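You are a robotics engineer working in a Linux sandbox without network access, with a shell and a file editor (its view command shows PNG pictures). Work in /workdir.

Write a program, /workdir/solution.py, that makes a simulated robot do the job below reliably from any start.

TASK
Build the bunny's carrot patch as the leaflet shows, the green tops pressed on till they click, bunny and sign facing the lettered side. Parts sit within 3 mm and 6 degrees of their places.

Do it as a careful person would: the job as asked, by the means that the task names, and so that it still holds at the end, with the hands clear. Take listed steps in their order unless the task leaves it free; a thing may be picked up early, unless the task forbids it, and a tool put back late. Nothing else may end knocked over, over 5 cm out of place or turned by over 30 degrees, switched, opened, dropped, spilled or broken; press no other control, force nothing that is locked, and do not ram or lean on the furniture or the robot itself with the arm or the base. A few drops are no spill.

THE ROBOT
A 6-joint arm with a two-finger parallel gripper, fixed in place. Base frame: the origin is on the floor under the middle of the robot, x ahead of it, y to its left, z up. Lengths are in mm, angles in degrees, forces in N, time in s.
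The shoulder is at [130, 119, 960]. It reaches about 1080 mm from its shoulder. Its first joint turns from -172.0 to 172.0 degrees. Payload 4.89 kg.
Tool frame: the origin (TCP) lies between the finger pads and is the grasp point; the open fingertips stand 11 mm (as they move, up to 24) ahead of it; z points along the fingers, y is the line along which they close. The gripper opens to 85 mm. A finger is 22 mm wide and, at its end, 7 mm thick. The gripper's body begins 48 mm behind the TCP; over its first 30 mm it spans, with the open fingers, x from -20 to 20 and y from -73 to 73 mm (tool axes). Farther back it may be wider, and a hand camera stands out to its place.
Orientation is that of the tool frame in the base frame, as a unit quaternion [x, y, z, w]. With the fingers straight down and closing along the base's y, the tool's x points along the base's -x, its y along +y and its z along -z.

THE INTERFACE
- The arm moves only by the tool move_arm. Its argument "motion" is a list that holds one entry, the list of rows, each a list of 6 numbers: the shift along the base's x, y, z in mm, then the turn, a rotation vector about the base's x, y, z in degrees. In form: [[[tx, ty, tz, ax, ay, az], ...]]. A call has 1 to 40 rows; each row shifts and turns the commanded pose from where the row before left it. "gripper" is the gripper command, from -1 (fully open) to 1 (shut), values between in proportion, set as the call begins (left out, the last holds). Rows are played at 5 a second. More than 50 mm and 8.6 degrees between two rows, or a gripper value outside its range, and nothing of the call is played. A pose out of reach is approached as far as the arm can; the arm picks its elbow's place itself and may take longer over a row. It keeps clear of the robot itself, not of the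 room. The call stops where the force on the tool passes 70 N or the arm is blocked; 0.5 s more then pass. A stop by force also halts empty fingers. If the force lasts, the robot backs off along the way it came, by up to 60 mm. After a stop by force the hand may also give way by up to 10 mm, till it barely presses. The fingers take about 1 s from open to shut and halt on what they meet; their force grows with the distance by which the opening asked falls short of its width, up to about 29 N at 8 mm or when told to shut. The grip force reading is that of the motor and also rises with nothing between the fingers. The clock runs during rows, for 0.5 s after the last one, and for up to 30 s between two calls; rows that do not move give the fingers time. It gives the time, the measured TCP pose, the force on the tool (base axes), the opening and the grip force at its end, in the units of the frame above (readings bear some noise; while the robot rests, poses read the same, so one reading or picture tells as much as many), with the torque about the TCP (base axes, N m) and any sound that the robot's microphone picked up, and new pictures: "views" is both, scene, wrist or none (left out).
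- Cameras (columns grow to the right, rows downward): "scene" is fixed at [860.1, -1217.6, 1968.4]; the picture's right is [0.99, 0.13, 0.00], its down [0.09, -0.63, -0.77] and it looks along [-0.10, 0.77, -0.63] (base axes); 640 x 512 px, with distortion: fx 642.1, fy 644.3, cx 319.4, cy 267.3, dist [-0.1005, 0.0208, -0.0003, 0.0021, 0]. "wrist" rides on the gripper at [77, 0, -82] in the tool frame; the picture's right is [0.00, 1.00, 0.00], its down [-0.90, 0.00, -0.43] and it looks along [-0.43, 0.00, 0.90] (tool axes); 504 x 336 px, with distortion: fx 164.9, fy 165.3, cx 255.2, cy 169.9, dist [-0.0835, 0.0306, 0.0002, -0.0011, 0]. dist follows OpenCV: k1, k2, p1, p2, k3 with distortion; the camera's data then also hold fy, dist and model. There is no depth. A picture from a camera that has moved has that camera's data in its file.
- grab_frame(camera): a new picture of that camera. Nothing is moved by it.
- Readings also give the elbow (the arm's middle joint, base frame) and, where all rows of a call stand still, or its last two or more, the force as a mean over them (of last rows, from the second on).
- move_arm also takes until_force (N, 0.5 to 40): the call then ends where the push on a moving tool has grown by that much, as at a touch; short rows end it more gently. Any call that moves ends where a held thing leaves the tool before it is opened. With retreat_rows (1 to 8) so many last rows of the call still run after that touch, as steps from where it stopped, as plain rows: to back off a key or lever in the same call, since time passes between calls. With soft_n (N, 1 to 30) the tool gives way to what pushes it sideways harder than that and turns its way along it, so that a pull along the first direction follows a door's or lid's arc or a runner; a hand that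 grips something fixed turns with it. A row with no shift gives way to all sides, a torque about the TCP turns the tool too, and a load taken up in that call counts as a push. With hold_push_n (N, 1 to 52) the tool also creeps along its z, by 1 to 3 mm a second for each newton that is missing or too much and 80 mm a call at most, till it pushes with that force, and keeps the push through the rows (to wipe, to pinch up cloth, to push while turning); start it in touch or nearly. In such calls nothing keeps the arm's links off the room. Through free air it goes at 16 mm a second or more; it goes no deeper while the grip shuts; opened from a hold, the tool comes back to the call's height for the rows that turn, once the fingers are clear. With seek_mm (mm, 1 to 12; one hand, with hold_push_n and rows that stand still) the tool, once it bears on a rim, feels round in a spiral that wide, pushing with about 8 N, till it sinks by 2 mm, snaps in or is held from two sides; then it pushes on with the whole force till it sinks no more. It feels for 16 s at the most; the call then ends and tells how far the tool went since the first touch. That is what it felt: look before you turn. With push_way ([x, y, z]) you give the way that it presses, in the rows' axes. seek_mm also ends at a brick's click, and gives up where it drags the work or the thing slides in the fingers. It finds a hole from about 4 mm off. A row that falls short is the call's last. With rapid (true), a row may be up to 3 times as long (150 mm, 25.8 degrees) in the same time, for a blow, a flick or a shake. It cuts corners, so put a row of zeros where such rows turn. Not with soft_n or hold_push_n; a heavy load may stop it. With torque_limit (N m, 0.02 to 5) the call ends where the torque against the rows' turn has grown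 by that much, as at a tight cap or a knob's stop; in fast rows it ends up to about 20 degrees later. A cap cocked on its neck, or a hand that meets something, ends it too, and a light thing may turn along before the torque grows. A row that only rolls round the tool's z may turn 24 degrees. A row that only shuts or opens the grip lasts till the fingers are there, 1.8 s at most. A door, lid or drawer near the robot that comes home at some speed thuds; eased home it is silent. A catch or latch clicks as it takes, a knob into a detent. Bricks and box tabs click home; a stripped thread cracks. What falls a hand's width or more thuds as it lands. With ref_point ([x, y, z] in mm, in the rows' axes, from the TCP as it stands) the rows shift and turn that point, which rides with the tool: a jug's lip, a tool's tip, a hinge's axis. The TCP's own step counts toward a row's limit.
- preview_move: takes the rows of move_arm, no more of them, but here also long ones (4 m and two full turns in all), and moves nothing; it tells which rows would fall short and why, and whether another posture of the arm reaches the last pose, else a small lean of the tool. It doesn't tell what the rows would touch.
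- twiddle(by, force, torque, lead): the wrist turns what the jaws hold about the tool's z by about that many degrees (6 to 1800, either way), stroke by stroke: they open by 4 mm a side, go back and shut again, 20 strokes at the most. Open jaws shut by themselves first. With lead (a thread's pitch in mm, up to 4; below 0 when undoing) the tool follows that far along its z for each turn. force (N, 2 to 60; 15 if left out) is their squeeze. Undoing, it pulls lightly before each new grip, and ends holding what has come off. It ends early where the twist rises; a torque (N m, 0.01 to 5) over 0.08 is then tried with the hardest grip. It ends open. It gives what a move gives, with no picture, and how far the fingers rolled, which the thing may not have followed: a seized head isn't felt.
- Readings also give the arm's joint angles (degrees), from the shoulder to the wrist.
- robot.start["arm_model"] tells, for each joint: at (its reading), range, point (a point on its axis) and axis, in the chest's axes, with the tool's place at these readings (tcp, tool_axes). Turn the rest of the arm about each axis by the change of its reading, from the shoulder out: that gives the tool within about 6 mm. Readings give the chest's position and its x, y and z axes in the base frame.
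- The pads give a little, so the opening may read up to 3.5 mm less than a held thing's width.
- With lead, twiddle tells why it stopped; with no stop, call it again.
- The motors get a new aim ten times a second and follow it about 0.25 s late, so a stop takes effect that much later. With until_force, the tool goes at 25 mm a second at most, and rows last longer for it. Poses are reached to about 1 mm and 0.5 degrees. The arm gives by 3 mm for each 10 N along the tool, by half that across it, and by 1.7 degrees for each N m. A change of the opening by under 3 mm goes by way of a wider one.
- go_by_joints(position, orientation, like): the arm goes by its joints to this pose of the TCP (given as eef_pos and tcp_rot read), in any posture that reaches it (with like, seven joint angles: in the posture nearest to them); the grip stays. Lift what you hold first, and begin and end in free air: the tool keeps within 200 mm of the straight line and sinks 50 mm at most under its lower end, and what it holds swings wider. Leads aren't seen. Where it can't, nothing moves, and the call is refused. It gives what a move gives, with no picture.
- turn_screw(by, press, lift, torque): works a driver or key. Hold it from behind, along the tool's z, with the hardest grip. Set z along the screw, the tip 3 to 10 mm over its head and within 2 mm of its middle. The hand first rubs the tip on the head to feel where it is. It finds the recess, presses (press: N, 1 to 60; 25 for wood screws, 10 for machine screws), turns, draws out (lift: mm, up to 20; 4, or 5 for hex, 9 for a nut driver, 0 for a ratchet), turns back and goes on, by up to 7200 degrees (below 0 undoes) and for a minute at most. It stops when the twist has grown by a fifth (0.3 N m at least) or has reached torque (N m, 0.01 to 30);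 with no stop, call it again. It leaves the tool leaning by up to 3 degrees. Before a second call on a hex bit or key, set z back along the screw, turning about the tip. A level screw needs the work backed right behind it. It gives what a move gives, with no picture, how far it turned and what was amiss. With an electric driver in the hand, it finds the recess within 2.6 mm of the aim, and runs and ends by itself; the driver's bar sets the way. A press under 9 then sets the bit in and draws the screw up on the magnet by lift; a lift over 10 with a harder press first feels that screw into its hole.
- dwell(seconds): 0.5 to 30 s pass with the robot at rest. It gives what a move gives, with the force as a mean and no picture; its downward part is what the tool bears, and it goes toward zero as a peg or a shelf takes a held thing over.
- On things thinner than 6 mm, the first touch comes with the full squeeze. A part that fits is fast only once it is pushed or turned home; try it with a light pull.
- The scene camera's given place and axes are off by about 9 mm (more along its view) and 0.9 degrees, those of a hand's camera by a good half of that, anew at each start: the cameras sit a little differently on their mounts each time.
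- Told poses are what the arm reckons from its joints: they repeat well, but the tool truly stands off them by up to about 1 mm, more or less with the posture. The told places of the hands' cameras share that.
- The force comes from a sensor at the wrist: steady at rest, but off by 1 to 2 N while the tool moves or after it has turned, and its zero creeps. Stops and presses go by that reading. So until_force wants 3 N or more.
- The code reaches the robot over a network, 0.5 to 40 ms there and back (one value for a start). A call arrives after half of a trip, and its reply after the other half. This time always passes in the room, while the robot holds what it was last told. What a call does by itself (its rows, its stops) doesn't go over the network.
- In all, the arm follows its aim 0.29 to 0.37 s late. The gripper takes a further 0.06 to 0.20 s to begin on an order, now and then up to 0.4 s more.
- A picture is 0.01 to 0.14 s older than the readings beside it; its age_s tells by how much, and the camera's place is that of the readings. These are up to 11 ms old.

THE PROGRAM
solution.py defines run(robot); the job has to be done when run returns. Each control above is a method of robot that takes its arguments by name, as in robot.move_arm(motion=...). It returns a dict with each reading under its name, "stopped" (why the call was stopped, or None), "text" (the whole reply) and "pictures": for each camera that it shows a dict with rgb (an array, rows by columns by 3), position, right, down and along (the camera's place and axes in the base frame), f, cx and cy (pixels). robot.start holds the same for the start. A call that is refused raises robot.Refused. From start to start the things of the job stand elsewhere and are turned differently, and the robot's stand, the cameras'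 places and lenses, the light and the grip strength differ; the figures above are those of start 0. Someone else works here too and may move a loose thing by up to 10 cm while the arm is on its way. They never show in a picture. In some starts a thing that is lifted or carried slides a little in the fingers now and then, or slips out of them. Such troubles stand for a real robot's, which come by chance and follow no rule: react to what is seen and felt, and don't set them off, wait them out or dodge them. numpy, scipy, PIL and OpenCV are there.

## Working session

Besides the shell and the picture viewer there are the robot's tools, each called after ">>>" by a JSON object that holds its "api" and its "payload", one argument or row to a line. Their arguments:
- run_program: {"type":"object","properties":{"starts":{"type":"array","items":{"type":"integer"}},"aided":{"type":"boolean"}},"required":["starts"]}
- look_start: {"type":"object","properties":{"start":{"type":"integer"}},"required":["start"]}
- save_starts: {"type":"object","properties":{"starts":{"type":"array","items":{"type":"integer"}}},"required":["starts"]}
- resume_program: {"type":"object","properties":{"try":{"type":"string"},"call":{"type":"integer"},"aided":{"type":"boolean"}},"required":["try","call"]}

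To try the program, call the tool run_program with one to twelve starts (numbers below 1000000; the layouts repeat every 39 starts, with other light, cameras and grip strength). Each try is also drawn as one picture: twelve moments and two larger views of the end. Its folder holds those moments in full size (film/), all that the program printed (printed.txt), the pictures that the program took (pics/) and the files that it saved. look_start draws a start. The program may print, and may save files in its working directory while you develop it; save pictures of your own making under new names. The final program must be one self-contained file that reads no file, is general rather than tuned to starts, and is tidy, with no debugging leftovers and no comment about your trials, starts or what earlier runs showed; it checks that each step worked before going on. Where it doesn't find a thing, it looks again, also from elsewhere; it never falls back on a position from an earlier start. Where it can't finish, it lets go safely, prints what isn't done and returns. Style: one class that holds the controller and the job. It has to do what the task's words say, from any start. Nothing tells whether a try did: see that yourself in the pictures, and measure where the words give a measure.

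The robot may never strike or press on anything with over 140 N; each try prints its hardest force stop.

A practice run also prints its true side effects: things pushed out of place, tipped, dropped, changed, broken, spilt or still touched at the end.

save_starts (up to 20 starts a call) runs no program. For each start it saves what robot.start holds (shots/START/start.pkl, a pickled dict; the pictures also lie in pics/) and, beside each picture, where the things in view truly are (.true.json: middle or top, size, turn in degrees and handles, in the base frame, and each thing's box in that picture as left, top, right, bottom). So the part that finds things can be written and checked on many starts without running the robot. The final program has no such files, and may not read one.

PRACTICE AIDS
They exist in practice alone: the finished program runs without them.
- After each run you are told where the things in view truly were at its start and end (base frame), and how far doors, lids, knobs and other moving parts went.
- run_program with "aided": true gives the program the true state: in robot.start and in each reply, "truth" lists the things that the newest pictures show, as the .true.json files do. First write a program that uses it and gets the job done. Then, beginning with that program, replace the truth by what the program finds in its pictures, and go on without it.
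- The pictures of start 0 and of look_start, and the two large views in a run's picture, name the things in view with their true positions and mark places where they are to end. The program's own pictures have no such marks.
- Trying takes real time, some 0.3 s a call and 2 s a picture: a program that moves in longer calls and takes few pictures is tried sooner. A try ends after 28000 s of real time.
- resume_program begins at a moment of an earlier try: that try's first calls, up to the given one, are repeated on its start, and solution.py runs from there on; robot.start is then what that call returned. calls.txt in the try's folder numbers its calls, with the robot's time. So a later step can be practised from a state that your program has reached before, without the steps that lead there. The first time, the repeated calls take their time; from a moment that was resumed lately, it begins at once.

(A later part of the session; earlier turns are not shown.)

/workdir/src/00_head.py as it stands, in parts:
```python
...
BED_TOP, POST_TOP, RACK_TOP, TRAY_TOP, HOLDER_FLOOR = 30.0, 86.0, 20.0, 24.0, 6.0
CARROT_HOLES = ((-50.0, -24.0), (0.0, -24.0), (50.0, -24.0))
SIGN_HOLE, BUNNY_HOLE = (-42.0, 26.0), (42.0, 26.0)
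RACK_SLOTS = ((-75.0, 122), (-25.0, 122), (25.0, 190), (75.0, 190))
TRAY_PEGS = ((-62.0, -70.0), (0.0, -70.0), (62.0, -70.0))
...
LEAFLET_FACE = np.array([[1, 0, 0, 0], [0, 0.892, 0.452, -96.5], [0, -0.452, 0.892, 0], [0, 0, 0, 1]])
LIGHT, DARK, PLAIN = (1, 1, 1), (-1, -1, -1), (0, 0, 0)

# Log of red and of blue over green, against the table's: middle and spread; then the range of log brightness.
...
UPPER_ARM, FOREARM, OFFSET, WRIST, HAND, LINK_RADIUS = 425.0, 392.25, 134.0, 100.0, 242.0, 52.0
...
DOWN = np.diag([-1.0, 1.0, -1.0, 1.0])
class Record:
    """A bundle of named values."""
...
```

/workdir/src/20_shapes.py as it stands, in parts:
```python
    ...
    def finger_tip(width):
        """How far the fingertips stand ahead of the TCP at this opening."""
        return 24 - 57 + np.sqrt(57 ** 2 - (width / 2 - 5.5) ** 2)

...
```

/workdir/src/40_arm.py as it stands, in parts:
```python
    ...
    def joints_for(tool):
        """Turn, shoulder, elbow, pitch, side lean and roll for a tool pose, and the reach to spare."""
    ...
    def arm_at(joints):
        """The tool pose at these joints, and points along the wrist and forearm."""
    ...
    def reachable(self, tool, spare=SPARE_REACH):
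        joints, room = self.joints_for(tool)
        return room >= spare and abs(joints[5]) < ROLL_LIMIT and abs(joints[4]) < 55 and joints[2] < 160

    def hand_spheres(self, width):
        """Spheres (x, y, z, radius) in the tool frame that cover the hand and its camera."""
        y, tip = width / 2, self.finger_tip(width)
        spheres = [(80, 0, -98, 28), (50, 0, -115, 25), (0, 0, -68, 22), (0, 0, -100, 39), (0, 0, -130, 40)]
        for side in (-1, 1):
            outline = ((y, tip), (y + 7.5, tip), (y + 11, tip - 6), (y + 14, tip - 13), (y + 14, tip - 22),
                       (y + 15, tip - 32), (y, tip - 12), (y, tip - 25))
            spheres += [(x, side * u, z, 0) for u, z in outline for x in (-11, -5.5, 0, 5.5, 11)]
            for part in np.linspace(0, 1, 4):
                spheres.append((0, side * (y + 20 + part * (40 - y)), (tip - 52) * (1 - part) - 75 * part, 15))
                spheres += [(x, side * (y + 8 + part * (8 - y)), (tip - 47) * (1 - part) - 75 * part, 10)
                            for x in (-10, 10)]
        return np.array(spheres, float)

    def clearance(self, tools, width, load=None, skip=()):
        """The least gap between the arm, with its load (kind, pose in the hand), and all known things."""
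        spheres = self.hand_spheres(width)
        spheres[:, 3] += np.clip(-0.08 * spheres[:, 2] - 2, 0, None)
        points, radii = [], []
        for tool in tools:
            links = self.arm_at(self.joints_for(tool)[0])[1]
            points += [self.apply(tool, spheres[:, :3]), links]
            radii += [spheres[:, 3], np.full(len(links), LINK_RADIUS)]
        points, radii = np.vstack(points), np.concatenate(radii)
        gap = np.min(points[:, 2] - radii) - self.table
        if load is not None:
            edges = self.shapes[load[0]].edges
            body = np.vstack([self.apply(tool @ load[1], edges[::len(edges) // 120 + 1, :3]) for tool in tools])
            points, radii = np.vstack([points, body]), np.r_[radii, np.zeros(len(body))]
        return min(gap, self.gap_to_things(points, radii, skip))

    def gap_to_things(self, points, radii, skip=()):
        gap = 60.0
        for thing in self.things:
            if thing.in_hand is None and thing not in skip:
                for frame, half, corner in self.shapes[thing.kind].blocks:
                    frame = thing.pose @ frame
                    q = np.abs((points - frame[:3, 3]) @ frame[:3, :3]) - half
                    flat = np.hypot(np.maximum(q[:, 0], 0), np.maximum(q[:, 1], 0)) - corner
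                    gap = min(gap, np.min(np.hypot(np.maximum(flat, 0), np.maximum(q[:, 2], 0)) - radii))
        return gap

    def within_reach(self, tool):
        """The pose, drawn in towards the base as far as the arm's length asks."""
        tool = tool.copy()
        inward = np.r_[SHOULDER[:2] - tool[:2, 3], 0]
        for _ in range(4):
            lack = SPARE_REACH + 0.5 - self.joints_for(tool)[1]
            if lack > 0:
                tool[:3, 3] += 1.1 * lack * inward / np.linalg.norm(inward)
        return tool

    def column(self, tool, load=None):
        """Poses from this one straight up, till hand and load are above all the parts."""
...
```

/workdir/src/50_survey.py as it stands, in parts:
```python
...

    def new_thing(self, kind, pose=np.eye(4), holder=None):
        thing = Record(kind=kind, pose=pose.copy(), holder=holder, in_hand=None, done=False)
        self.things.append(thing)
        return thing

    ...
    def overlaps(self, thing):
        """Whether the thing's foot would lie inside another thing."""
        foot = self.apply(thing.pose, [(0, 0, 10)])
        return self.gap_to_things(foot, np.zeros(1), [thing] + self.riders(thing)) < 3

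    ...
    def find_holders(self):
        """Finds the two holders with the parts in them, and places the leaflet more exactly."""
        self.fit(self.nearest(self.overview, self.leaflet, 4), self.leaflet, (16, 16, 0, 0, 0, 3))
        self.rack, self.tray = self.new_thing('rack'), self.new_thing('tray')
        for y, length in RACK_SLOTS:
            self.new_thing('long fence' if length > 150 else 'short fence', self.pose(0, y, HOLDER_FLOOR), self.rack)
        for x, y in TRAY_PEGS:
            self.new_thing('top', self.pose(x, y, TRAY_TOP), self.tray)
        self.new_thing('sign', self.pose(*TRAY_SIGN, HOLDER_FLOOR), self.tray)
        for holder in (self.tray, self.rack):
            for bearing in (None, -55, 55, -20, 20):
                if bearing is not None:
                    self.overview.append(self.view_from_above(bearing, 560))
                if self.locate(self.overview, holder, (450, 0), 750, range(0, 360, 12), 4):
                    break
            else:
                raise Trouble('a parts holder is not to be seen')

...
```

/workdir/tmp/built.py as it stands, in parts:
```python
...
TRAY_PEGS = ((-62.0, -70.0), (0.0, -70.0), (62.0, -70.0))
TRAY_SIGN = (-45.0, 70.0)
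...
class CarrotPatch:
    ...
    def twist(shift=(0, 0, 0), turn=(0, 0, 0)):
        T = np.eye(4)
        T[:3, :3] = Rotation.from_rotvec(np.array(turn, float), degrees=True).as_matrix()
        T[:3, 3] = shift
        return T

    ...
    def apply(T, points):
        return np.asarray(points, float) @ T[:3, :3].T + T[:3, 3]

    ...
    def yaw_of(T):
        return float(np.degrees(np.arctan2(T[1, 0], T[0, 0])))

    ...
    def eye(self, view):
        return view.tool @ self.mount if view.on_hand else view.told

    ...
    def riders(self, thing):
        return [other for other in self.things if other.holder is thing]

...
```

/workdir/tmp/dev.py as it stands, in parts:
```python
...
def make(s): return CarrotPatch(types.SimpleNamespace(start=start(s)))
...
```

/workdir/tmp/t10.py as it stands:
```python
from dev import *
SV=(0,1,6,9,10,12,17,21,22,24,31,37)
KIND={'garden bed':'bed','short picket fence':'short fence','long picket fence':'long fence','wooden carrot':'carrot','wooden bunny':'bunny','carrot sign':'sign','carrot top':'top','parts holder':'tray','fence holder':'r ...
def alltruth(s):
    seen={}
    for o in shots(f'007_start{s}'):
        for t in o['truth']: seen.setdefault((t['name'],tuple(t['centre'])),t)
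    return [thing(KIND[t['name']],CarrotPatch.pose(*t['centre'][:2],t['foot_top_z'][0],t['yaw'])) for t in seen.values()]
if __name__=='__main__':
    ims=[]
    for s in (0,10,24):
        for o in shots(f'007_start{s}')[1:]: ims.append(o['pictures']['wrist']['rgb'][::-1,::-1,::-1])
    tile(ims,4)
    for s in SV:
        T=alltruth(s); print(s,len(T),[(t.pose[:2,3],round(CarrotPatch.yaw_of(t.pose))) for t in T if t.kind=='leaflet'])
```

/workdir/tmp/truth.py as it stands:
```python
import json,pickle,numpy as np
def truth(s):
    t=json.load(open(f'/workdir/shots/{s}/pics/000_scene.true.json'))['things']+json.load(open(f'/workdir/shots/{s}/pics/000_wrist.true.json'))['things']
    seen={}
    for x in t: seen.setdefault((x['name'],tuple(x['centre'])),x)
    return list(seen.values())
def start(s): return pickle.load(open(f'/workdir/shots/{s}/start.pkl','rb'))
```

```bash
cd /workdir; python3 - <<'EOF'
import re
p='src/40_arm.py'; s=open(p).read()
a=s.index('    def hand_spheres'); b=s.index('    def within_reach')
s=s[:a]+'''    def hand_spheres(self, width):
        """Spheres (x, y, z, radius) in the tool frame that cover the hand and its camera."""
        y, tip = width / 2, self.finger_tip(width)
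        shut = np.radians(47 * (1 - width / 85) - 7)
        spheres = [(80, 0, -98, 32), (50, 0, -115, 30), (0, 0, -68, 24), (0, 0, -100, 43), (0, 0, -130, 46)]
        pad = ((y, tip), (y + 7.5, tip), (y + 11, tip - 6), (y + 14, tip - 13), (y + 14, tip - 22),
               (y + 15, tip - 32), (y, tip - 12), (y, tip - 25))
        outer = np.linspace((y + 25.5, tip - 51), (30.6 + 31.7 * np.cos(shut), 31.7 * np.sin(shut) - 83.5), 6)
        inner = np.linspace((y + 7.5, tip - 44), (13, -77.5), 5)
        for side in (-1, 1):
            spheres += [(x, side * u, z, 0) for u, z in pad for x in (-11, -5.5, 0, 5.5, 11)]
            spheres += [(x, side * u, z, 8) for u, z in outer for x in (-7.5, 7.5)]
            spheres += [(x, side * u, z, 7) for u, z in inner for x in (-14, 0, 14)]
        return np.array(spheres, float)

    def clearance(self, tools, width, load=None, things=None):
        """The least gap between the arm, with its load (kind, pose in the hand), and the table and things."""
        spheres = self.hand_spheres(width)
        points, radii = [], []
        for tool in tools:
            links = self.arm_at(self.joints_for(tool)[0])[1]
            points += [self.apply(tool, spheres[:, :3]), links]
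            radii += [spheres[:, 3], np.full(len(links), LINK_RADIUS)]
        points, radii = np.vstack(points), np.concatenate(radii)
        gap = np.min(points[:, 2] - radii) - self.table
        if load is not None:
            edges = self.shapes[load[0]].edges
            body = np.vstack([self.apply(tool @ load[1], edges[::len(edges) // 120 + 1, :3]) for tool in tools])
            points, radii = np.vstack([points, body]), np.r_[radii, np.zeros(len(body))]
        return min(gap, self.gaps(points, radii, self.others() if things is None else things).min())

    def others(self, *skipped):
        """The known things that are neither in the hand nor among the skipped ones."""
        return [thing for thing in self.things if thing.in_hand is None and thing not in skipped]

    def gaps(self, points, radii, things):
        """For each sphere, the gap to the nearest of the things."""
        gaps = np.full(len(points), 200.0)
        for thing in things:
            for frame, half, corner in self.shapes[thing.kind].blocks:
                frame = thing.pose @ frame
                q = np.maximum(np.abs((points - frame[:3, 3]) @ frame[:3, :3]) - half, 0)
                flat = np.maximum(np.hypot(q[:, 0], q[:, 1]) - corner, 0)
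                gaps = np.minimum(gaps, np.hypot(flat, q[:, 2]) - radii)
        return gaps

'''+s[b:]
open(p,'w').write(s)
p='src/50_survey.py'; s=open(p).read()
s=s.replace("return self.gap_to_things(foot, np.zeros(1), [thing] + self.riders(thing)) < 3","return self.gaps(foot, 0, self.others(thing, *self.riders(thing)))[0] < 3")
open(p,'w').write(s)
p='src/00_head.py'; s=open(p).read()
s=s.replace('''LIGHT, DARK, PLAIN = (1, 1, 1), (-1, -1, -1), (0, 0, 0)
''','''CARROT_DEPTH, SOCKET_DEPTH, CARROT_SHOULDER, PEG_LENGTH = 22.0, 18.0, 73.0, 9.0
DARK, PLAIN = (-1, -1, -1), (0, 0, 0)

# The least turn about its upright after which a part looks the same.
SYMMETRY = {'long fence': 180, 'short fence': 180, 'sign': 360, 'bunny': 360, 'carrot': 15, 'top': 72}

# Where the pads may take an upright part: x, z, the hand's yaws, the width there, and how much to shun it.
HOLDS = {'long fence': [(x, 35, (0, 180), 6.0, abs(x) / 8) for x in (0, -19.7, 19.7, -39.4, 39.4, -59, 59)],
         'short fence': [(x, 35, (0, 180), 6.0, 0) for x in (-9.1, 9.1)],
         'sign': [(0, 114, (0, 180), 8.0, 0)],
         'bunny': [(0, 88, (0, 180), 14.4, 0), (0, 85, (90, 270), 33.6, 6)],
         'carrot': [(0, 56, range(0, 360, 15), 26.4, 0)],
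         'top': [(0, 17, range(18, 360, 36), 20.4, 0)]}
LEANS = (0, -8, 8, -16, 16, -24, 24, -32, 32, -40, 40, -48, 48)
PAD_AHEAD, TAKING_PLAY, LEAVING_PLAY, LEAST_GAP = 12.0, 15.0, 8.0, 2.0
''')
open(p,'w').write(s)
EOF
cat > src/60_plan.py <<'EOF'

    # ------------------------------------------------------------------ choosing a grasp

    def grasps(self, thing):
        """The ways to hold a part, the best first: tool pose in the part's frame, width and cost."""
        grasps = [Record(tool=self.pose(x, 0, z, yaw) @ self.twist(turn=(0, lean, 0)) @ DOWN @ self.pose(z=-PAD_AHEAD),
                         width=width, cost=cost + abs(lean) / 4)
                  for x, z, yaws, width, cost in HOLDS[thing.kind] for yaw in yaws for lean in LEANS]
        return sorted(grasps, key=lambda grasp: grasp.cost)

    def way_cost(self, thing, pose, in_hand, width, depth):
        """How awkward it is to move the part straight down by depth to this pose, or up from it."""
        tool = pose @ np.linalg.inv(in_hand)
        if not self.reachable(tool) or not self.reachable(self.pose(z=depth + 12) @ tool):
            return np.inf
        load = thing.kind, in_hand
        poses, others = self.column(tool, load), self.others(thing)
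        if not all(self.reachable(step) for step in poses):
            return np.inf
        gap = self.clearance(poses, width, None, others)
        drawn_in = [step for step in poses if not np.allclose(step[:2, 3], tool[:2, 3])]
        if drawn_in:
            gap = min(gap, self.clearance(drawn_in, width, load, others))
        if gap < LEAST_GAP or self.clearance(poses, width, None, [Record(kind=thing.kind, pose=pose)]) < LEAST_GAP:
            return np.inf
        return max(0.0, 14 - gap) ** 2 / 6 + 0.3 * len(drawn_in) + max(0.0, abs(self.joints_for(tool)[0][5]) - 150) / 3

    def seat_pose(self, seat, turn=0.0):
        return (np.eye(4) if seat.holder is None else seat.holder.pose) @ seat.place @ self.pose(yaw=turn)

    def best_turn(self, thing, in_hand, width, seat, known=None):
        """The cost and the turn of the easiest way to set the part, so held, on its seat."""
        known, choices = {} if known is None else known, []
        for turn in seat.turns:
            pose = self.seat_pose(seat, turn)
            key = tuple((pose @ np.linalg.inv(in_hand)).round(2).ravel())
            if key not in known:
                known[key] = self.way_cost(thing, pose, in_hand, width + LEAVING_PLAY, seat.depth)
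            choices.append((known[key], turn))
        return min(choices)

    def plan(self, thing, seat):
        """The best grasp with which the part can be both taken and set on the seat, if there is one."""
        best, best_cost, known = None, np.inf, {}
        depth = 0.0 if thing.holder is None else thing.depth
        for grasp in self.grasps(thing):
            if grasp.cost >= best_cost:
                break
            in_hand = np.linalg.inv(grasp.tool)
            cost = grasp.cost + self.way_cost(thing, thing.pose, in_hand, grasp.width + TAKING_PLAY, depth)
            if cost < best_cost:
                cost += self.best_turn(thing, in_hand, grasp.width, seat, known)[0]
            if cost < best_cost:
                best, best_cost = grasp, cost
        if best is not None:
            best.cost = best_cost
        return best

    def new_seat(self, kind, holder, place, depth):
        return Record(holder=holder, place=place, depth=depth, turns=range(0, 360, SYMMETRY[kind]))

    def steps(self):
        """The leaflet's steps in their order: the kind of part, and its seat."""
        def in_bed(kind, x, y, depth, yaw=0, rim=BED_TOP):
            return kind, self.new_seat(kind, self.bed, self.pose(x, y, rim - depth, yaw), depth)

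        slot = POST_TOP - BED_TOP
        yield in_bed('long fence', 0, 66, slot, 0, POST_TOP)
        for x in (-100, 100):
            yield in_bed('short fence', x, 0, slot, 90, POST_TOP)
        yield in_bed('sign', *SIGN_HOLE, SOCKET_DEPTH)
        yield in_bed('bunny', *BUNNY_HOLE, SOCKET_DEPTH)
        for hole in CARROT_HOLES:
            yield in_bed('carrot', *hole, CARROT_DEPTH)
        for carrot in [thing for thing in self.riders(self.bed) if thing.kind == 'carrot']:
            yield 'top', self.new_seat('top', carrot, self.pose(z=CARROT_SHOULDER), PEG_LENGTH)
        yield in_bed('long fence', 0, -66, slot, 0, POST_TOP)
EOF
sed -i 's/thing = Record(kind=kind, pose=pose.copy(), holder=holder, in_hand=None, done=False)/thing = Record(kind=kind, pose=pose.copy(), holder=holder, depth=depth, in_hand=None, done=False)/; s/def new_thing(self, kind, pose=np.eye(4), holder=None):/def new_thing(self, kind, pose=np.eye(4), holder=None, depth=0.0):/' src/50_survey.py
python3 - <<'EOF'
p='/workdir/src/50_survey.py'; s=open(p).read()
s=s.replace("""        for y, length in RACK_SLOTS:
            self.new_thing('long fence' if length > 150 else 'short fence', self.pose(0, y, HOLDER_FLOOR), self.rack)
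""","""        for y, kind in RACK_SLOTS:
            self.new_thing(kind, self.pose(0, y, HOLDER_FLOOR), self.rack, RACK_TOP - HOLDER_FLOOR)
""").replace("self.pose(x, y, TRAY_TOP), self.tray)","self.pose(x, y, TRAY_TOP), self.tray, PEG_LENGTH)").replace("HOLDER_FLOOR), self.tray)","HOLDER_FLOOR), self.tray, TRAY_TOP - HOLDER_FLOOR)")
open(p,'w').write(s)
p='/workdir/src/00_head.py'; s=open(p).read()
s=s.replace("((-75.0, 122), (-25.0, 122), (25.0, 190), (75.0, 190))","((-75.0, 'short fence'), (-25.0, 'short fence'), (25.0, 'long fence'), (75.0, 'long fence'))")
open(p,'w').write(s)
EOF
grep -n LIGHT src/*.py
cat > tmp/t16.py <<'EOF'
from dev import *
from t10 import KIND
import collections
for s in range(39):
    T=truth(s); c=collections.Counter(KIND[t['name']] for t in T)
    miss={k:n-c[k] for k,n in dict(bed=1,rack=1,tray=1,leaflet=1,bunny=1,carrot=3).items() if c[k]<n}
    b=[t for t in T if t['name']=='garden bed'][0]
    print(s,miss,c['long fence'],c['short fence'],b['centre'][:2],b['yaw'],[(t['centre'][:2],t['yaw']) for t in T if t['name']=='leaflet'])
EOF
cd tmp; python3 t16.py
```

```text
0 {'rack': 1, 'leaflet': 1} 2 1 [587.0, 197.0] 159.0 []
1 {'tray': 1, 'leaflet': 1} 2 2 [617.0, -446.0] -96.0 []
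2 {} 2 2 [495.0, -385.0] -76.0 [([783.0, -371.0], -91.0)]
3 {'tray': 1, 'leaflet': 1} 2 2 [536.0, -456.0] -91.0 []
4 {'rack': 1, 'leaflet': 1} 2 2 [536.0, -298.0] -24.0 []
5 {'rack': 1} 2 2 [487.0, -377.0] -2.0 [([731.0, -281.0], -89.0)]
6 {'rack': 1, 'tray': 1, 'leaflet': 1} 2 2 [616.0, -219.0] -179.0 []
7 {'rack': 1, 'tray': 1, 'leaflet': 1} 2 2 [625.0, -310.0] -12.0 []
8 {} 2 2 [647.0, -322.0] -107.0 [([874.0, -330.0], -90.0)]
9 {'tray': 1} 2 2 [447.0, -388.0] 141.0 [([734.0, -405.0], -90.0)]
10 {'rack': 1, 'tray': 1, 'leaflet': 1} 2 2 [537.0, -419.0] -90.0 []
11 {'rack': 1} 2 2 [509.0, -395.0] -93.0 [([727.0, -368.0], -90.0)]
12 {'tray': 1} 2 2 [537.0, -316.0] 84.0 [([762.0, -320.0], -86.0)]
13 {'rack': 1} 2 2 [514.0, -266.0] -109.0 [([779.0, -324.0], -93.0)]
14 {'tray': 1, 'leaflet': 1} 2 2 [506.0, -441.0] -67.0 []
15 {'rack': 1} 2 2 [443.0, -242.0] 162.0 [([770.0, -297.0], -92.0)]
16 {'rack': 1, 'leaflet': 1} 2 2 [551.0, -332.0] -93.0 []
17 {'tray': 1} 2 2 [406.0, -412.0] 98.0 [([735.0, -445.0], -90.0)]
18 {'rack': 1} 2 2 [505.0, -306.0] -87.0 [([785.0, -295.0], -90.0)]
19 {} 2 2 [511.0, -340.0] 75.0 [([733.0, -354.0], -91.0)]
20 {'tray': 1, 'leaflet': 1} 2 2 [553.0, -272.0] -120.0 []
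21 {'rack': 1, 'tray': 1, 'leaflet': 1} 2 2 [594.0, -285.0] 92.0 []
22 {} 2 2 [452.0, -392.0] -144.0 [([782.0, -379.0], -90.0)]
23 {'tray': 1, 'leaflet': 1} 2 2 [561.0, -409.0] -169.0 []
24 {'tray': 1} 2 2 [414.0, -395.0] -90.0 [([785.0, -395.0], -90.0)]
25 {'rack': 1} 2 2 [495.0, -455.0] -106.0 [([722.0, -443.0], -91.0)]
26 {'rack': 1, 'tray': 1, 'leaflet': 1} 2 2 [473.0, -337.0] 49.0 []
27 {'rack': 1, 'tray': 1, 'leaflet': 1} 2 2 [638.0, -270.0] -100.0 []
28 {'rack': 1, 'leaflet': 1} 2 2 [423.0, -336.0] 164.0 []
29 {'tray': 1} 2 2 [551.0, -251.0] -98.0 [([785.0, -295.0], -90.0)]
30 {'tray': 1, 'leaflet': 1} 2 2 [635.0, -33.0] -152.0 []
31 {'rack': 1, 'tray': 1, 'leaflet': 1} 2 2 [560.0, -219.0] -176.0 []
32 {'tray': 1} 2 2 [452.0, -340.0] -86.0 [([735.0, -345.0], -90.0)]
33 {'tray': 1, 'leaflet': 1} 2 2 [524.0, -359.0] 130.0 []
34 {'tray': 1} 2 2 [548.0, -321.0] -101.0 [([835.0, -345.0], -90.0)]
35 {'rack': 1, 'tray': 1, 'leaflet': 1} 2 2 [611.0, -283.0] -84.0 []
36 {'rack': 1, 'tray': 1, 'leaflet': 1} 2 2 [584.0, -420.0] 93.0 []
37 {'tray': 1} 2 2 [441.0, -457.0] -9.0 [([698.0, -428.0], -88.0)]
38 {'rack': 1, 'tray': 1, 'leaflet': 1} 2 2 [500.0, -389.0] 3.0 []
```

```bash
cd /workdir/tmp; cat > world.py <<'EOF'
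from dev import *
from t10 import KIND,SV,alltruth
def world(s):
    j=make(s); T=[thing(KIND[t['name']],j.pose(*t['centre'][:2],t['foot_top_z'][0],t['yaw'])) for t in truth(s)]
    if s in SV: T=alltruth(s)+T
    def all_(k):
        out=[]
        for t in T:
            if t.kind==k and all(np.linalg.norm(t.pose[:2,3]-o[:2,3])>10 for o in out): out.append(t.pose)
        return out
    j.bed=j.new_thing('bed',all_('bed')[0])
    L=all_('leaflet')
    if L: j.leaflet=j.new_thing('leaflet',L[0])
    elif s not in (0,30): j.leaflet=j.new_thing('leaflet',j.pose(j.bed.pose[0,3]+235,j.bed.pose[1,3],740,-90))
    lf=all_('long fence'); sf=all_('short fence'); m=(lf[0][:3,3]+lf[1][:3,3])/2; yaw=j.yaw_of(lf[0])
    R=j.pose(m[0],m[1],740,yaw)
    if j.apply(np.linalg.inv(R),sf[0][:3,3])[1]>0: R=R@j.pose(yaw=180)
    j.rack=j.new_thing('rack',R@j.pose(0,-50))
    for y,k in RACK_SLOTS: j.new_thing(k,j.rack.pose@j.pose(0,y,6),j.rack,14)
    tp=all_('top'); sg=all_('sign')
    tr=all_('tray')
    if not tr:
        if sg: tr=[sg[0]@j.pose(45,-70,-6)]
        else: tr=[j.pose(*np.mean([p[:2,3] for p in tp],0),740,j.yaw_of(tp[0]))@j.pose(0,70)]
    j.tray=j.new_thing('tray',tr[0])
    for x,y in TRAY_PEGS: j.new_thing('top',j.tray.pose@j.pose(x,y,24),j.tray,9)
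    j.new_thing('sign',j.tray.pose@j.pose(*TRAY_SIGN,6),j.tray,18)
    for k in('carrot','bunny'):
        for p in all_(k): j.new_thing(k,p)
    return j
EOF
cat > t17.py <<'EOF'
from world import *
import time
for s in map(int,sys.argv[1:]) if len(sys.argv)>1 else range(39):
    j=world(s); line=f'{s}:'; t0=time.time()
    for kind,seat in j.steps():
        P=[(j.plan(t,seat),t) for t in j.things if t.kind==kind and not t.done]
        g,t=min(P,key=lambda e:np.inf if e[0] is None else e[0].cost)
        if g is None: line+=f' {kind[:2]}:NONE'; turn=0
        else:
            turn=j.best_turn(t,np.linalg.inv(g.tool),g.width,seat)[1]; lean=np.degrees(np.arccos(-g.tool[2,2]))
            line+=f' {kind[:2]}:{g.cost:.0f}'+(f'/{lean:.0f}'if lean>1 else '')+('w' if g.width>30 else '')
        t.pose=j.seat_pose(seat,turn); t.holder=seat.holder; t.depth=seat.depth; t.done=True
    print(line,f'{time.time()-t0:.0f}s',flush=True)
print(g.tool)
EOF
python3 t17.py
```

```text
0: lo:4 sh:4 sh:4 si:0 bu:0 ca:0 ca:8/24 ca:4/8 to:21 to:29/8 to:21 lo:NONE 17s
1: lo:4 sh:4 sh:4 si:1 bu:6/24 ca:0 ca:8/24 ca:7/16 to:21 to:29/8 to:29/8 lo:NONE 16s
2: lo:4 sh:4 sh:4 si:0 bu:0 ca:0 ca:8/24 ca:15/16 to:21 to:29/8 to:24 lo:NONE 19s
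3: lo:4 sh:4 sh:4 si:0 bu:0 ca:0 ca:8/24 ca:NONE to:21 to:21 to:31 lo:NONE 18s
4: lo:4 sh:4 sh:4 si:0 bu:0 ca:0 ca:8/24 ca:7/8 to:21 to:21 to:32/8 lo:NONE 18s
5: lo:4 sh:4 sh:4 si:0 bu:3/8 ca:0 ca:8/24 ca:3/8 to:21 to:29/8 to:29/8 lo:NONE 20s
6: lo:4 sh:4 sh:4 si:0 bu:0 ca:0 ca:8/24 ca:9/16 to:21 to:21 to:32/8 lo:NONE 18s
7: lo:4 sh:4 sh:4 si:0 bu:0 ca:0 ca:8/24 ca:7/16 to:21 to:29/8 to:21 lo:NONE 20s
8: lo:4 sh:4 sh:4 si:0 bu:0 ca:0 ca:8/24 ca:3/8 to:21 to:35/8 to:21 lo:NONE 19s
9: lo:4 sh:4 sh:4 si:1 bu:3/8 ca:0 ca:8/24 ca:14/16 to:21 to:29/8 to:32/8 lo:NONE 21s
10: lo:4 sh:4 sh:4 si:1 bu:NONE ca:0 ca:8/24 ca:NONE to:21 to:21 to:31 lo:NONE 21s
11: lo:4 sh:4 sh:4 si:0 bu:0 ca:0 ca:8/24 ca:3/8 to:21 to:29/8 to:29/8 lo:NONE 23s
12: lo:4 sh:4 sh:4 si:0 bu:1 ca:0 ca:8/24 ca:3/8 to:21 to:27 to:24 lo:NONE 22s
13: lo:4 sh:4 sh:4 si:0 bu:NONE ca:0 ca:8/24 ca:39/24 to:21 to:21 to:31 lo:NONE 22s
14: lo:4 sh:4 sh:4 si:1 bu:9/24 ca:0 ca:8/24 ca:3/8 to:21 to:29/8 to:29/8 lo:NONE 19s
15: lo:4 sh:4 sh:4 si:0 bu:0 ca:0 ca:8/24 ca:3/8 to:21 to:29/8 to:29/8 lo:NONE 20s
16: lo:4 sh:4 sh:4 si:0 bu:0 ca:0 ca:8/24 ca:NONE to:21 to:29/8 to:21 lo:NONE 21s
17: lo:4 sh:4 sh:4 si:2 bu:0 ca:0 ca:8/24 ca:7/8 to:21 to:22 to:21 lo:NONE 16s
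18: lo:4 sh:4 sh:4 si:0 bu:0 ca:0 ca:8/24 ca:3/8 to:21 to:21 to:34 lo:NONE 19s
19: lo:4 sh:4 sh:4 si:0 bu:0 ca:0 ca:8/24 ca:3/8 to:21 to:29/8 to:29/8 lo:NONE 20s
20: lo:4 sh:4 sh:4 si:0 bu:0 ca:0 ca:8/24 ca:NONE to:21 to:21 to:31 lo:NONE 21s
21: lo:4 sh:4 sh:4 si:0 bu:1 ca:0 ca:22/48 ca:NONE to:21 to:27 to:21 lo:NONE 17s
22: lo:4 sh:4 sh:4 si:0 bu:2 ca:0 ca:8/24 ca:4/8 to:21 to:22 to:29/8 lo:NONE 20s
23: lo:4 sh:4 sh:4 si:1 bu:NONE ca:0 ca:8/24 ca:3/8 to:21 to:32/8 to:29/8 lo:NONE 20s
24: lo:4 sh:4 sh:4 si:0 bu:1 ca:0 ca:8/24 ca:21/32 to:21 to:21 to:30 lo:NONE 17s
25: lo:4 sh:4 sh:4 si:0 bu:NONE ca:0 ca:8/24 ca:3/8 to:21 to:29/8 to:21 lo:NONE 20s
26: lo:4 sh:4 sh:4 si:0 bu:23/32 ca:0 ca:8/24 ca:3/8 to:21 to:29/8 to:21 lo:NONE 22s
27: lo:4 sh:4 sh:4 si:0 bu:0 ca:0 ca:8/24 ca:3/8 to:21 to:35/8 to:29/8 lo:NONE 19s
28: lo:4 sh:4 sh:4 si:0 bu:1 ca:0 ca:8/24 ca:12/8 to:21 to:21 to:21 lo:NONE 22s
Still running in the background as job /tmp/bash_jobs.1000/918b97869d30 (pid 2887).
```

```bash
cat /tmp/bash_jobs.1000/918b97869d30/rc; tail -15 /tmp/bash_jobs.1000/918b97869d30/stdout; cat /tmp/bash_jobs.1000/918b97869d30/stderr; ls /workdir/src; pgrep -af t17
```

```text
1
24: lo:4 sh:4 sh:4 si:0 bu:1 ca:0 ca:8/24 ca:21/32 to:21 to:21 to:30 lo:NONE 17s
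25: lo:4 sh:4 sh:4 si:0 bu:NONE ca:0 ca:8/24 ca:3/8 to:21 to:29/8 to:21 lo:NONE 20s
26: lo:4 sh:4 sh:4 si:0 bu:23/32 ca:0 ca:8/24 ca:3/8 to:21 to:29/8 to:21 lo:NONE 22s
27: lo:4 sh:4 sh:4 si:0 bu:0 ca:0 ca:8/24 ca:3/8 to:21 to:35/8 to:29/8 lo:NONE 19s
28: lo:4 sh:4 sh:4 si:0 bu:1 ca:0 ca:8/24 ca:12/8 to:21 to:21 to:21 lo:NONE 22s
29: lo:4 sh:4 sh:4 si:0 bu:0 ca:0 ca:8/24 ca:3/8 to:21 to:29/8 to:21 lo:NONE 19s
30: lo:4 sh:4 sh:4 si:0 bu:1 ca:0 ca:8/24 ca:3/8 to:21 to:29/8 to:29/8 lo:NONE 21s
31: lo:4 sh:4 sh:4 si:0 bu:0 ca:0 ca:8/24 ca:7/16 to:21 to:24 to:21 lo:NONE 19s
32: lo:4 sh:4 sh:4 si:0 bu:0 ca:0 ca:8/24 ca:3/8 to:21 to:29/8 to:29/8 lo:NONE 20s
33: lo:4 sh:4 sh:4 si:0 bu:0 ca:17/48 ca:15/48 ca:NONE to:21 to:21 to:22 lo:NONE 20s
34: lo:4 sh:4 sh:4 si:0 bu:0 ca:0 ca:8/24 ca:17/24 to:21 to:21 to:31 lo:NONE 19s
35: lo:4 sh:4 sh:4 si:0 bu:0 ca:0 ca:8/24 ca:3/8 to:21 to:29/8 to:29/8 lo:NONE 21s
36: lo:4 sh:4 sh:4 si:3/8 bu:6/16 ca:0 ca:30/24 ca:NONE to:21 to:29/8 to:27 lo:NONE 16s
37: lo:4 sh:4 sh:4 si:0 bu:23/32 ca:0 ca:8/24 ca:3/8 to:21 to:21 to:31 lo:NONE 18s
38: lo:4 sh:4 sh:4 si:1 bu:NONE ca:0 ca:8/24 ca:NONE to:21 to:21 to:35/8 lo:NONE 19s
Traceback (most recent call last):
  File "/workdir/tmp/t17.py", line 14, in <module>
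    print(g.tool)
          ^^^^^^
AttributeError: 'NoneType' object has no attribute 'tool'
00_head.py
05_init.py
10_geom.py
20_shapes.py
30_fit.py
35_search.py
40_arm.py
50_survey.py
60_plan.py
```

```bash
cd /workdir/tmp; cat > t18.py <<'EOF'
from world import *
j=world(19)
def why(t,pose,g,w):
    tool=pose@g; sp=j.hand_spheres(w); P=j.apply(tool,sp[:,:3]); out=[]
    for o in j.others(t):
        d=j.gaps(P,sp[:,3],[o]); k=d.argmin()
        if d[k]<12: out.append((round(d[k],1),o.kind,sp[k].round().tolist()))
    d=j.gaps(P,sp[:,3],[thing(t.kind,pose)]); k=d.argmin(); out.append((round(d[k],1),'self',sp[k].round().tolist()))
    return sorted(out)[:3]
n=0
for kind,seat in j.steps():
    t=[t for t in j.things if t.kind==kind and not t.done][0]; n+=1
    if n==12:
        for x in (0,25,39.4,59,69):
          for z in (35,42):
            for lean in (0,16,32,48):
                g=j.pose(x,0,z,0)@j.twist(turn=(0,lean,0))@DOWN@j.pose(z=-12)
                print(x,z,lean,why(t,j.seat_pose(seat,0),g,12)[:2])
    if n in(1,7,10):
        x,z,yaws,w,_=HOLDS[kind][0]
        for yaw in (0,90,270):
            g=j.pose(x,0,z,yaw)@DOWN@j.pose(z=-12); print(kind,yaw,why(t,j.seat_pose(seat,0),g,w+8))
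    t.pose=j.seat_pose(seat,0); t.holder=seat.holder; t.depth=seat.depth; t.done=True
EOF
python3 t18.py | sed 's/np.float64//g'
```

```text
long fence 0 [((4.2), 'self', [0.0, -7.0, 24.0, 0.0])]
long fence 90 [((0.0), 'self', [0.0, -7.0, 24.0, 0.0])]
long fence 270 [((0.0), 'self', [0.0, -7.0, 24.0, 0.0])]
carrot 0 [((-2.5), 'sign', [8.0, 46.0, -37.0, 8.0]), ((3.9), 'self', [0.0, -17.0, 23.0, 0.0]), ((9.5), 'bunny', [-8.0, 50.0, -46.0, 8.0])]
carrot 90 [((3.9), 'self', [0.0, -17.0, 23.0, 0.0]), ((5.5), 'carrot', [0.0, 31.0, 10.0, 0.0])]
carrot 270 [((3.9), 'self', [0.0, -17.0, 23.0, 0.0]), ((5.5), 'carrot', [0.0, -31.0, 10.0, 0.0]), ((11.2), 'sign', [80.0, 0.0, -98.0, 32.0])]
top 0 [((-0.7), 'sign', [8.0, 44.0, -36.0, 8.0]), ((2.7), 'self', [0.0, -14.0, 23.0, 0.0]), ((5.7), 'carrot', [0.0, -14.0, 23.0, 0.0])]
top 90 [((1.7), 'top', [-8.0, 40.0, -28.0, 8.0]), ((2.7), 'self', [0.0, -14.0, 23.0, 0.0]), ((5.7), 'carrot', [0.0, -14.0, 23.0, 0.0])]
top 270 [((1.7), 'top', [-8.0, -40.0, -28.0, 8.0]), ((2.7), 'self', [0.0, -14.0, 23.0, 0.0]), ((5.7), 'carrot', [0.0, -14.0, 23.0, 0.0])]
0 35 0 [((-8.0), 'top', [-8.0, 37.0, -35.0, 8.0]), ((3.1), 'self', [-6.0, -6.0, 24.0, 0.0])]
0 35 16 [((-8.0), 'top', [8.0, 32.0, -27.0, 8.0]), ((3.1), 'self', [6.0, -6.0, -1.0, 0.0])]
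0 35 32 [((-7.9), 'top', [-8.0, 47.0, -50.0, 8.0]), ((-1.8), 'top', [8.0, 32.0, -27.0, 8.0])]
0 35 48 [((-8.0), 'top', [-8.0, 42.0, -43.0, 8.0]), ((-1.9), 'carrot', [-8.0, 42.0, -43.0, 8.0])]
0 42 0 [((-8.0), 'top', [-8.0, 37.0, -35.0, 8.0]), ((3.1), 'self', [-6.0, -6.0, 24.0, 0.0])]
0 42 16 [((-8.0), 'top', [8.0, 32.0, -27.0, 8.0]), ((3.1), 'self', [6.0, 6.0, 24.0, 0.0])]
0 42 32 [((-7.9), 'top', [-8.0, 47.0, -50.0, 8.0]), ((-1.8), 'top', [8.0, 32.0, -27.0, 8.0])]
0 42 48 [((-8.0), 'top', [-8.0, 42.0, -43.0, 8.0]), ((3.1), 'self', [0.0, -6.0, 12.0, 0.0])]
25 35 0 [((-2.0), 'top', [-8.0, 42.0, -43.0, 8.0]), ((-2.0), 'top', [8.0, 42.0, -43.0, 8.0])]
25 35 16 [((-8.0), 'top', [-8.0, 37.0, -35.0, 8.0]), ((3.1), 'self', [6.0, 6.0, 24.0, 0.0])]
25 35 32 [((-8.0), 'top', [-8.0, 32.0, -27.0, 8.0]), ((0.7), 'carrot', [-8.0, 32.0, -27.0, 8.0])]
25 35 48 [((-8.0), 'top', [8.0, 32.0, -27.0, 8.0]), ((-3.4), 'carrot', [-8.0, 32.0, -27.0, 8.0])]
25 42 0 [((-2.0), 'top', [-8.0, 42.0, -43.0, 8.0]), ((-2.0), 'top', [8.0, 42.0, -43.0, 8.0])]
25 42 16 [((-8.0), 'top', [-8.0, 37.0, -35.0, 8.0]), ((3.1), 'self', [6.0, 6.0, 24.0, 0.0])]
25 42 32 [((-8.0), 'top', [-8.0, 32.0, -27.0, 8.0]), ((3.1), 'self', [6.0, 6.0, 12.0, 0.0])]
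25 42 48 [((-8.0), 'top', [8.0, 32.0, -27.0, 8.0]), ((3.1), 'carrot', [-8.0, 32.0, -27.0, 8.0])]
39.4 35 0 [((-8.0), 'top', [-8.0, 32.0, -27.0, 8.0]), ((3.1), 'self', [-6.0, -6.0, 24.0, 0.0])]
39.4 35 16 [((-8.0), 'top', [-8.0, 37.0, -35.0, 8.0]), ((3.1), 'self', [6.0, -6.0, -1.0, 0.0])]
39.4 35 32 [((-8.0), 'top', [8.0, 32.0, -27.0, 8.0]), ((3.1), 'self', [6.0, 6.0, 12.0, 0.0])]
39.4 35 48 [((-2.5), 'top', [8.0, 32.0, -27.0, 8.0]), ((0.6), 'bed', [-14.0, 13.0, -34.0, 7.0])]
39.4 42 0 [((-8.0), 'top', [-8.0, 32.0, -27.0, 8.0]), ((3.1), 'self', [-6.0, -6.0, 24.0, 0.0])]
39.4 42 16 [((-8.0), 'top', [-8.0, 37.0, -35.0, 8.0]), ((3.1), 'self', [-11.0, -6.0, 12.0, 0.0])]
39.4 42 32 [((-8.0), 'top', [8.0, 32.0, -27.0, 8.0]), ((3.1), 'self', [6.0, 6.0, 12.0, 0.0])]
39.4 42 48 [((-2.5), 'top', [8.0, 32.0, -27.0, 8.0]), ((3.1), 'bed', [-14.0, 13.0, -34.0, 7.0])]
59 35 0 [((-8.0), 'top', [8.0, 32.0, -27.0, 8.0]), ((3.1), 'self', [-6.0, -6.0, 24.0, 0.0])]
59 35 16 [((-3.8), 'top', [8.0, 37.0, -35.0, 8.0]), ((3.1), 'self', [6.0, -6.0, -1.0, 0.0])]
59 35 32 [((-2.9), 'bed', [-14.0, 14.0, -20.0, 7.0]), ((2.7), 'short fence', [-14.0, 14.0, -20.0, 7.0])]
59 35 48 [((-3.6), 'bed', [-14.0, 13.0, -34.0, 7.0]), ((-3.6), 'short fence', [-14.0, 13.0, -34.0, 7.0])]
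59 42 0 [((-8.0), 'top', [8.0, 32.0, -27.0, 8.0]), ((3.1), 'self', [-6.0, -6.0, 24.0, 0.0])]
59 42 16 [((-3.8), 'top', [8.0, 37.0, -35.0, 8.0]), ((3.1), 'self', [-11.0, -6.0, 24.0, 0.0])]
59 42 32 [((0.0), 'bed', [-14.0, 14.0, -20.0, 7.0]), ((3.1), 'self', [6.0, 6.0, 12.0, 0.0])]
59 42 48 [((-3.5), 'bed', [-14.0, 14.0, -20.0, 7.0]), ((-1.9), 'short fence', [-14.0, 14.0, -20.0, 7.0])]
69 35 0 [((-8.0), 'top', [8.0, 42.0, -43.0, 8.0]), ((3.1), 'self', [6.0, 6.0, 24.0, 0.0])]
69 35 16 [((-0.1), 'bed', [-14.0, 14.0, -20.0, 7.0]), ((3.1), 'self', [6.0, 6.0, 24.0, 0.0])]
69 35 32 [((-4.5), 'short fence', [-14.0, 14.0, -20.0, 7.0]), ((-3.5), 'bed', [-14.0, -14.0, -20.0, 7.0])]
69 35 48 [((-7.0), 'short fence', [-14.0, 14.0, -20.0, 7.0]), ((-3.5), 'bed', [-14.0, 14.0, -20.0, 7.0])]
69 42 0 [((-8.0), 'top', [8.0, 42.0, -43.0, 8.0]), ((3.1), 'self', [6.0, 6.0, 24.0, 0.0])]
69 42 16 [((3.1), 'self', [6.0, 6.0, 24.0, 0.0]), ((5.4), 'top', [8.0, 32.0, -27.0, 8.0])]
69 42 32 [((-0.3), 'bed', [-14.0, -14.0, -20.0, 7.0]), ((2.5), 'short fence', [-14.0, 14.0, -20.0, 7.0])]
69 42 48 [((-6.2), 'short fence', [-14.0, 14.0, -20.0, 7.0]), ((-3.5), 'bed', [-14.0, 14.0, -20.0, 7.0])]
```

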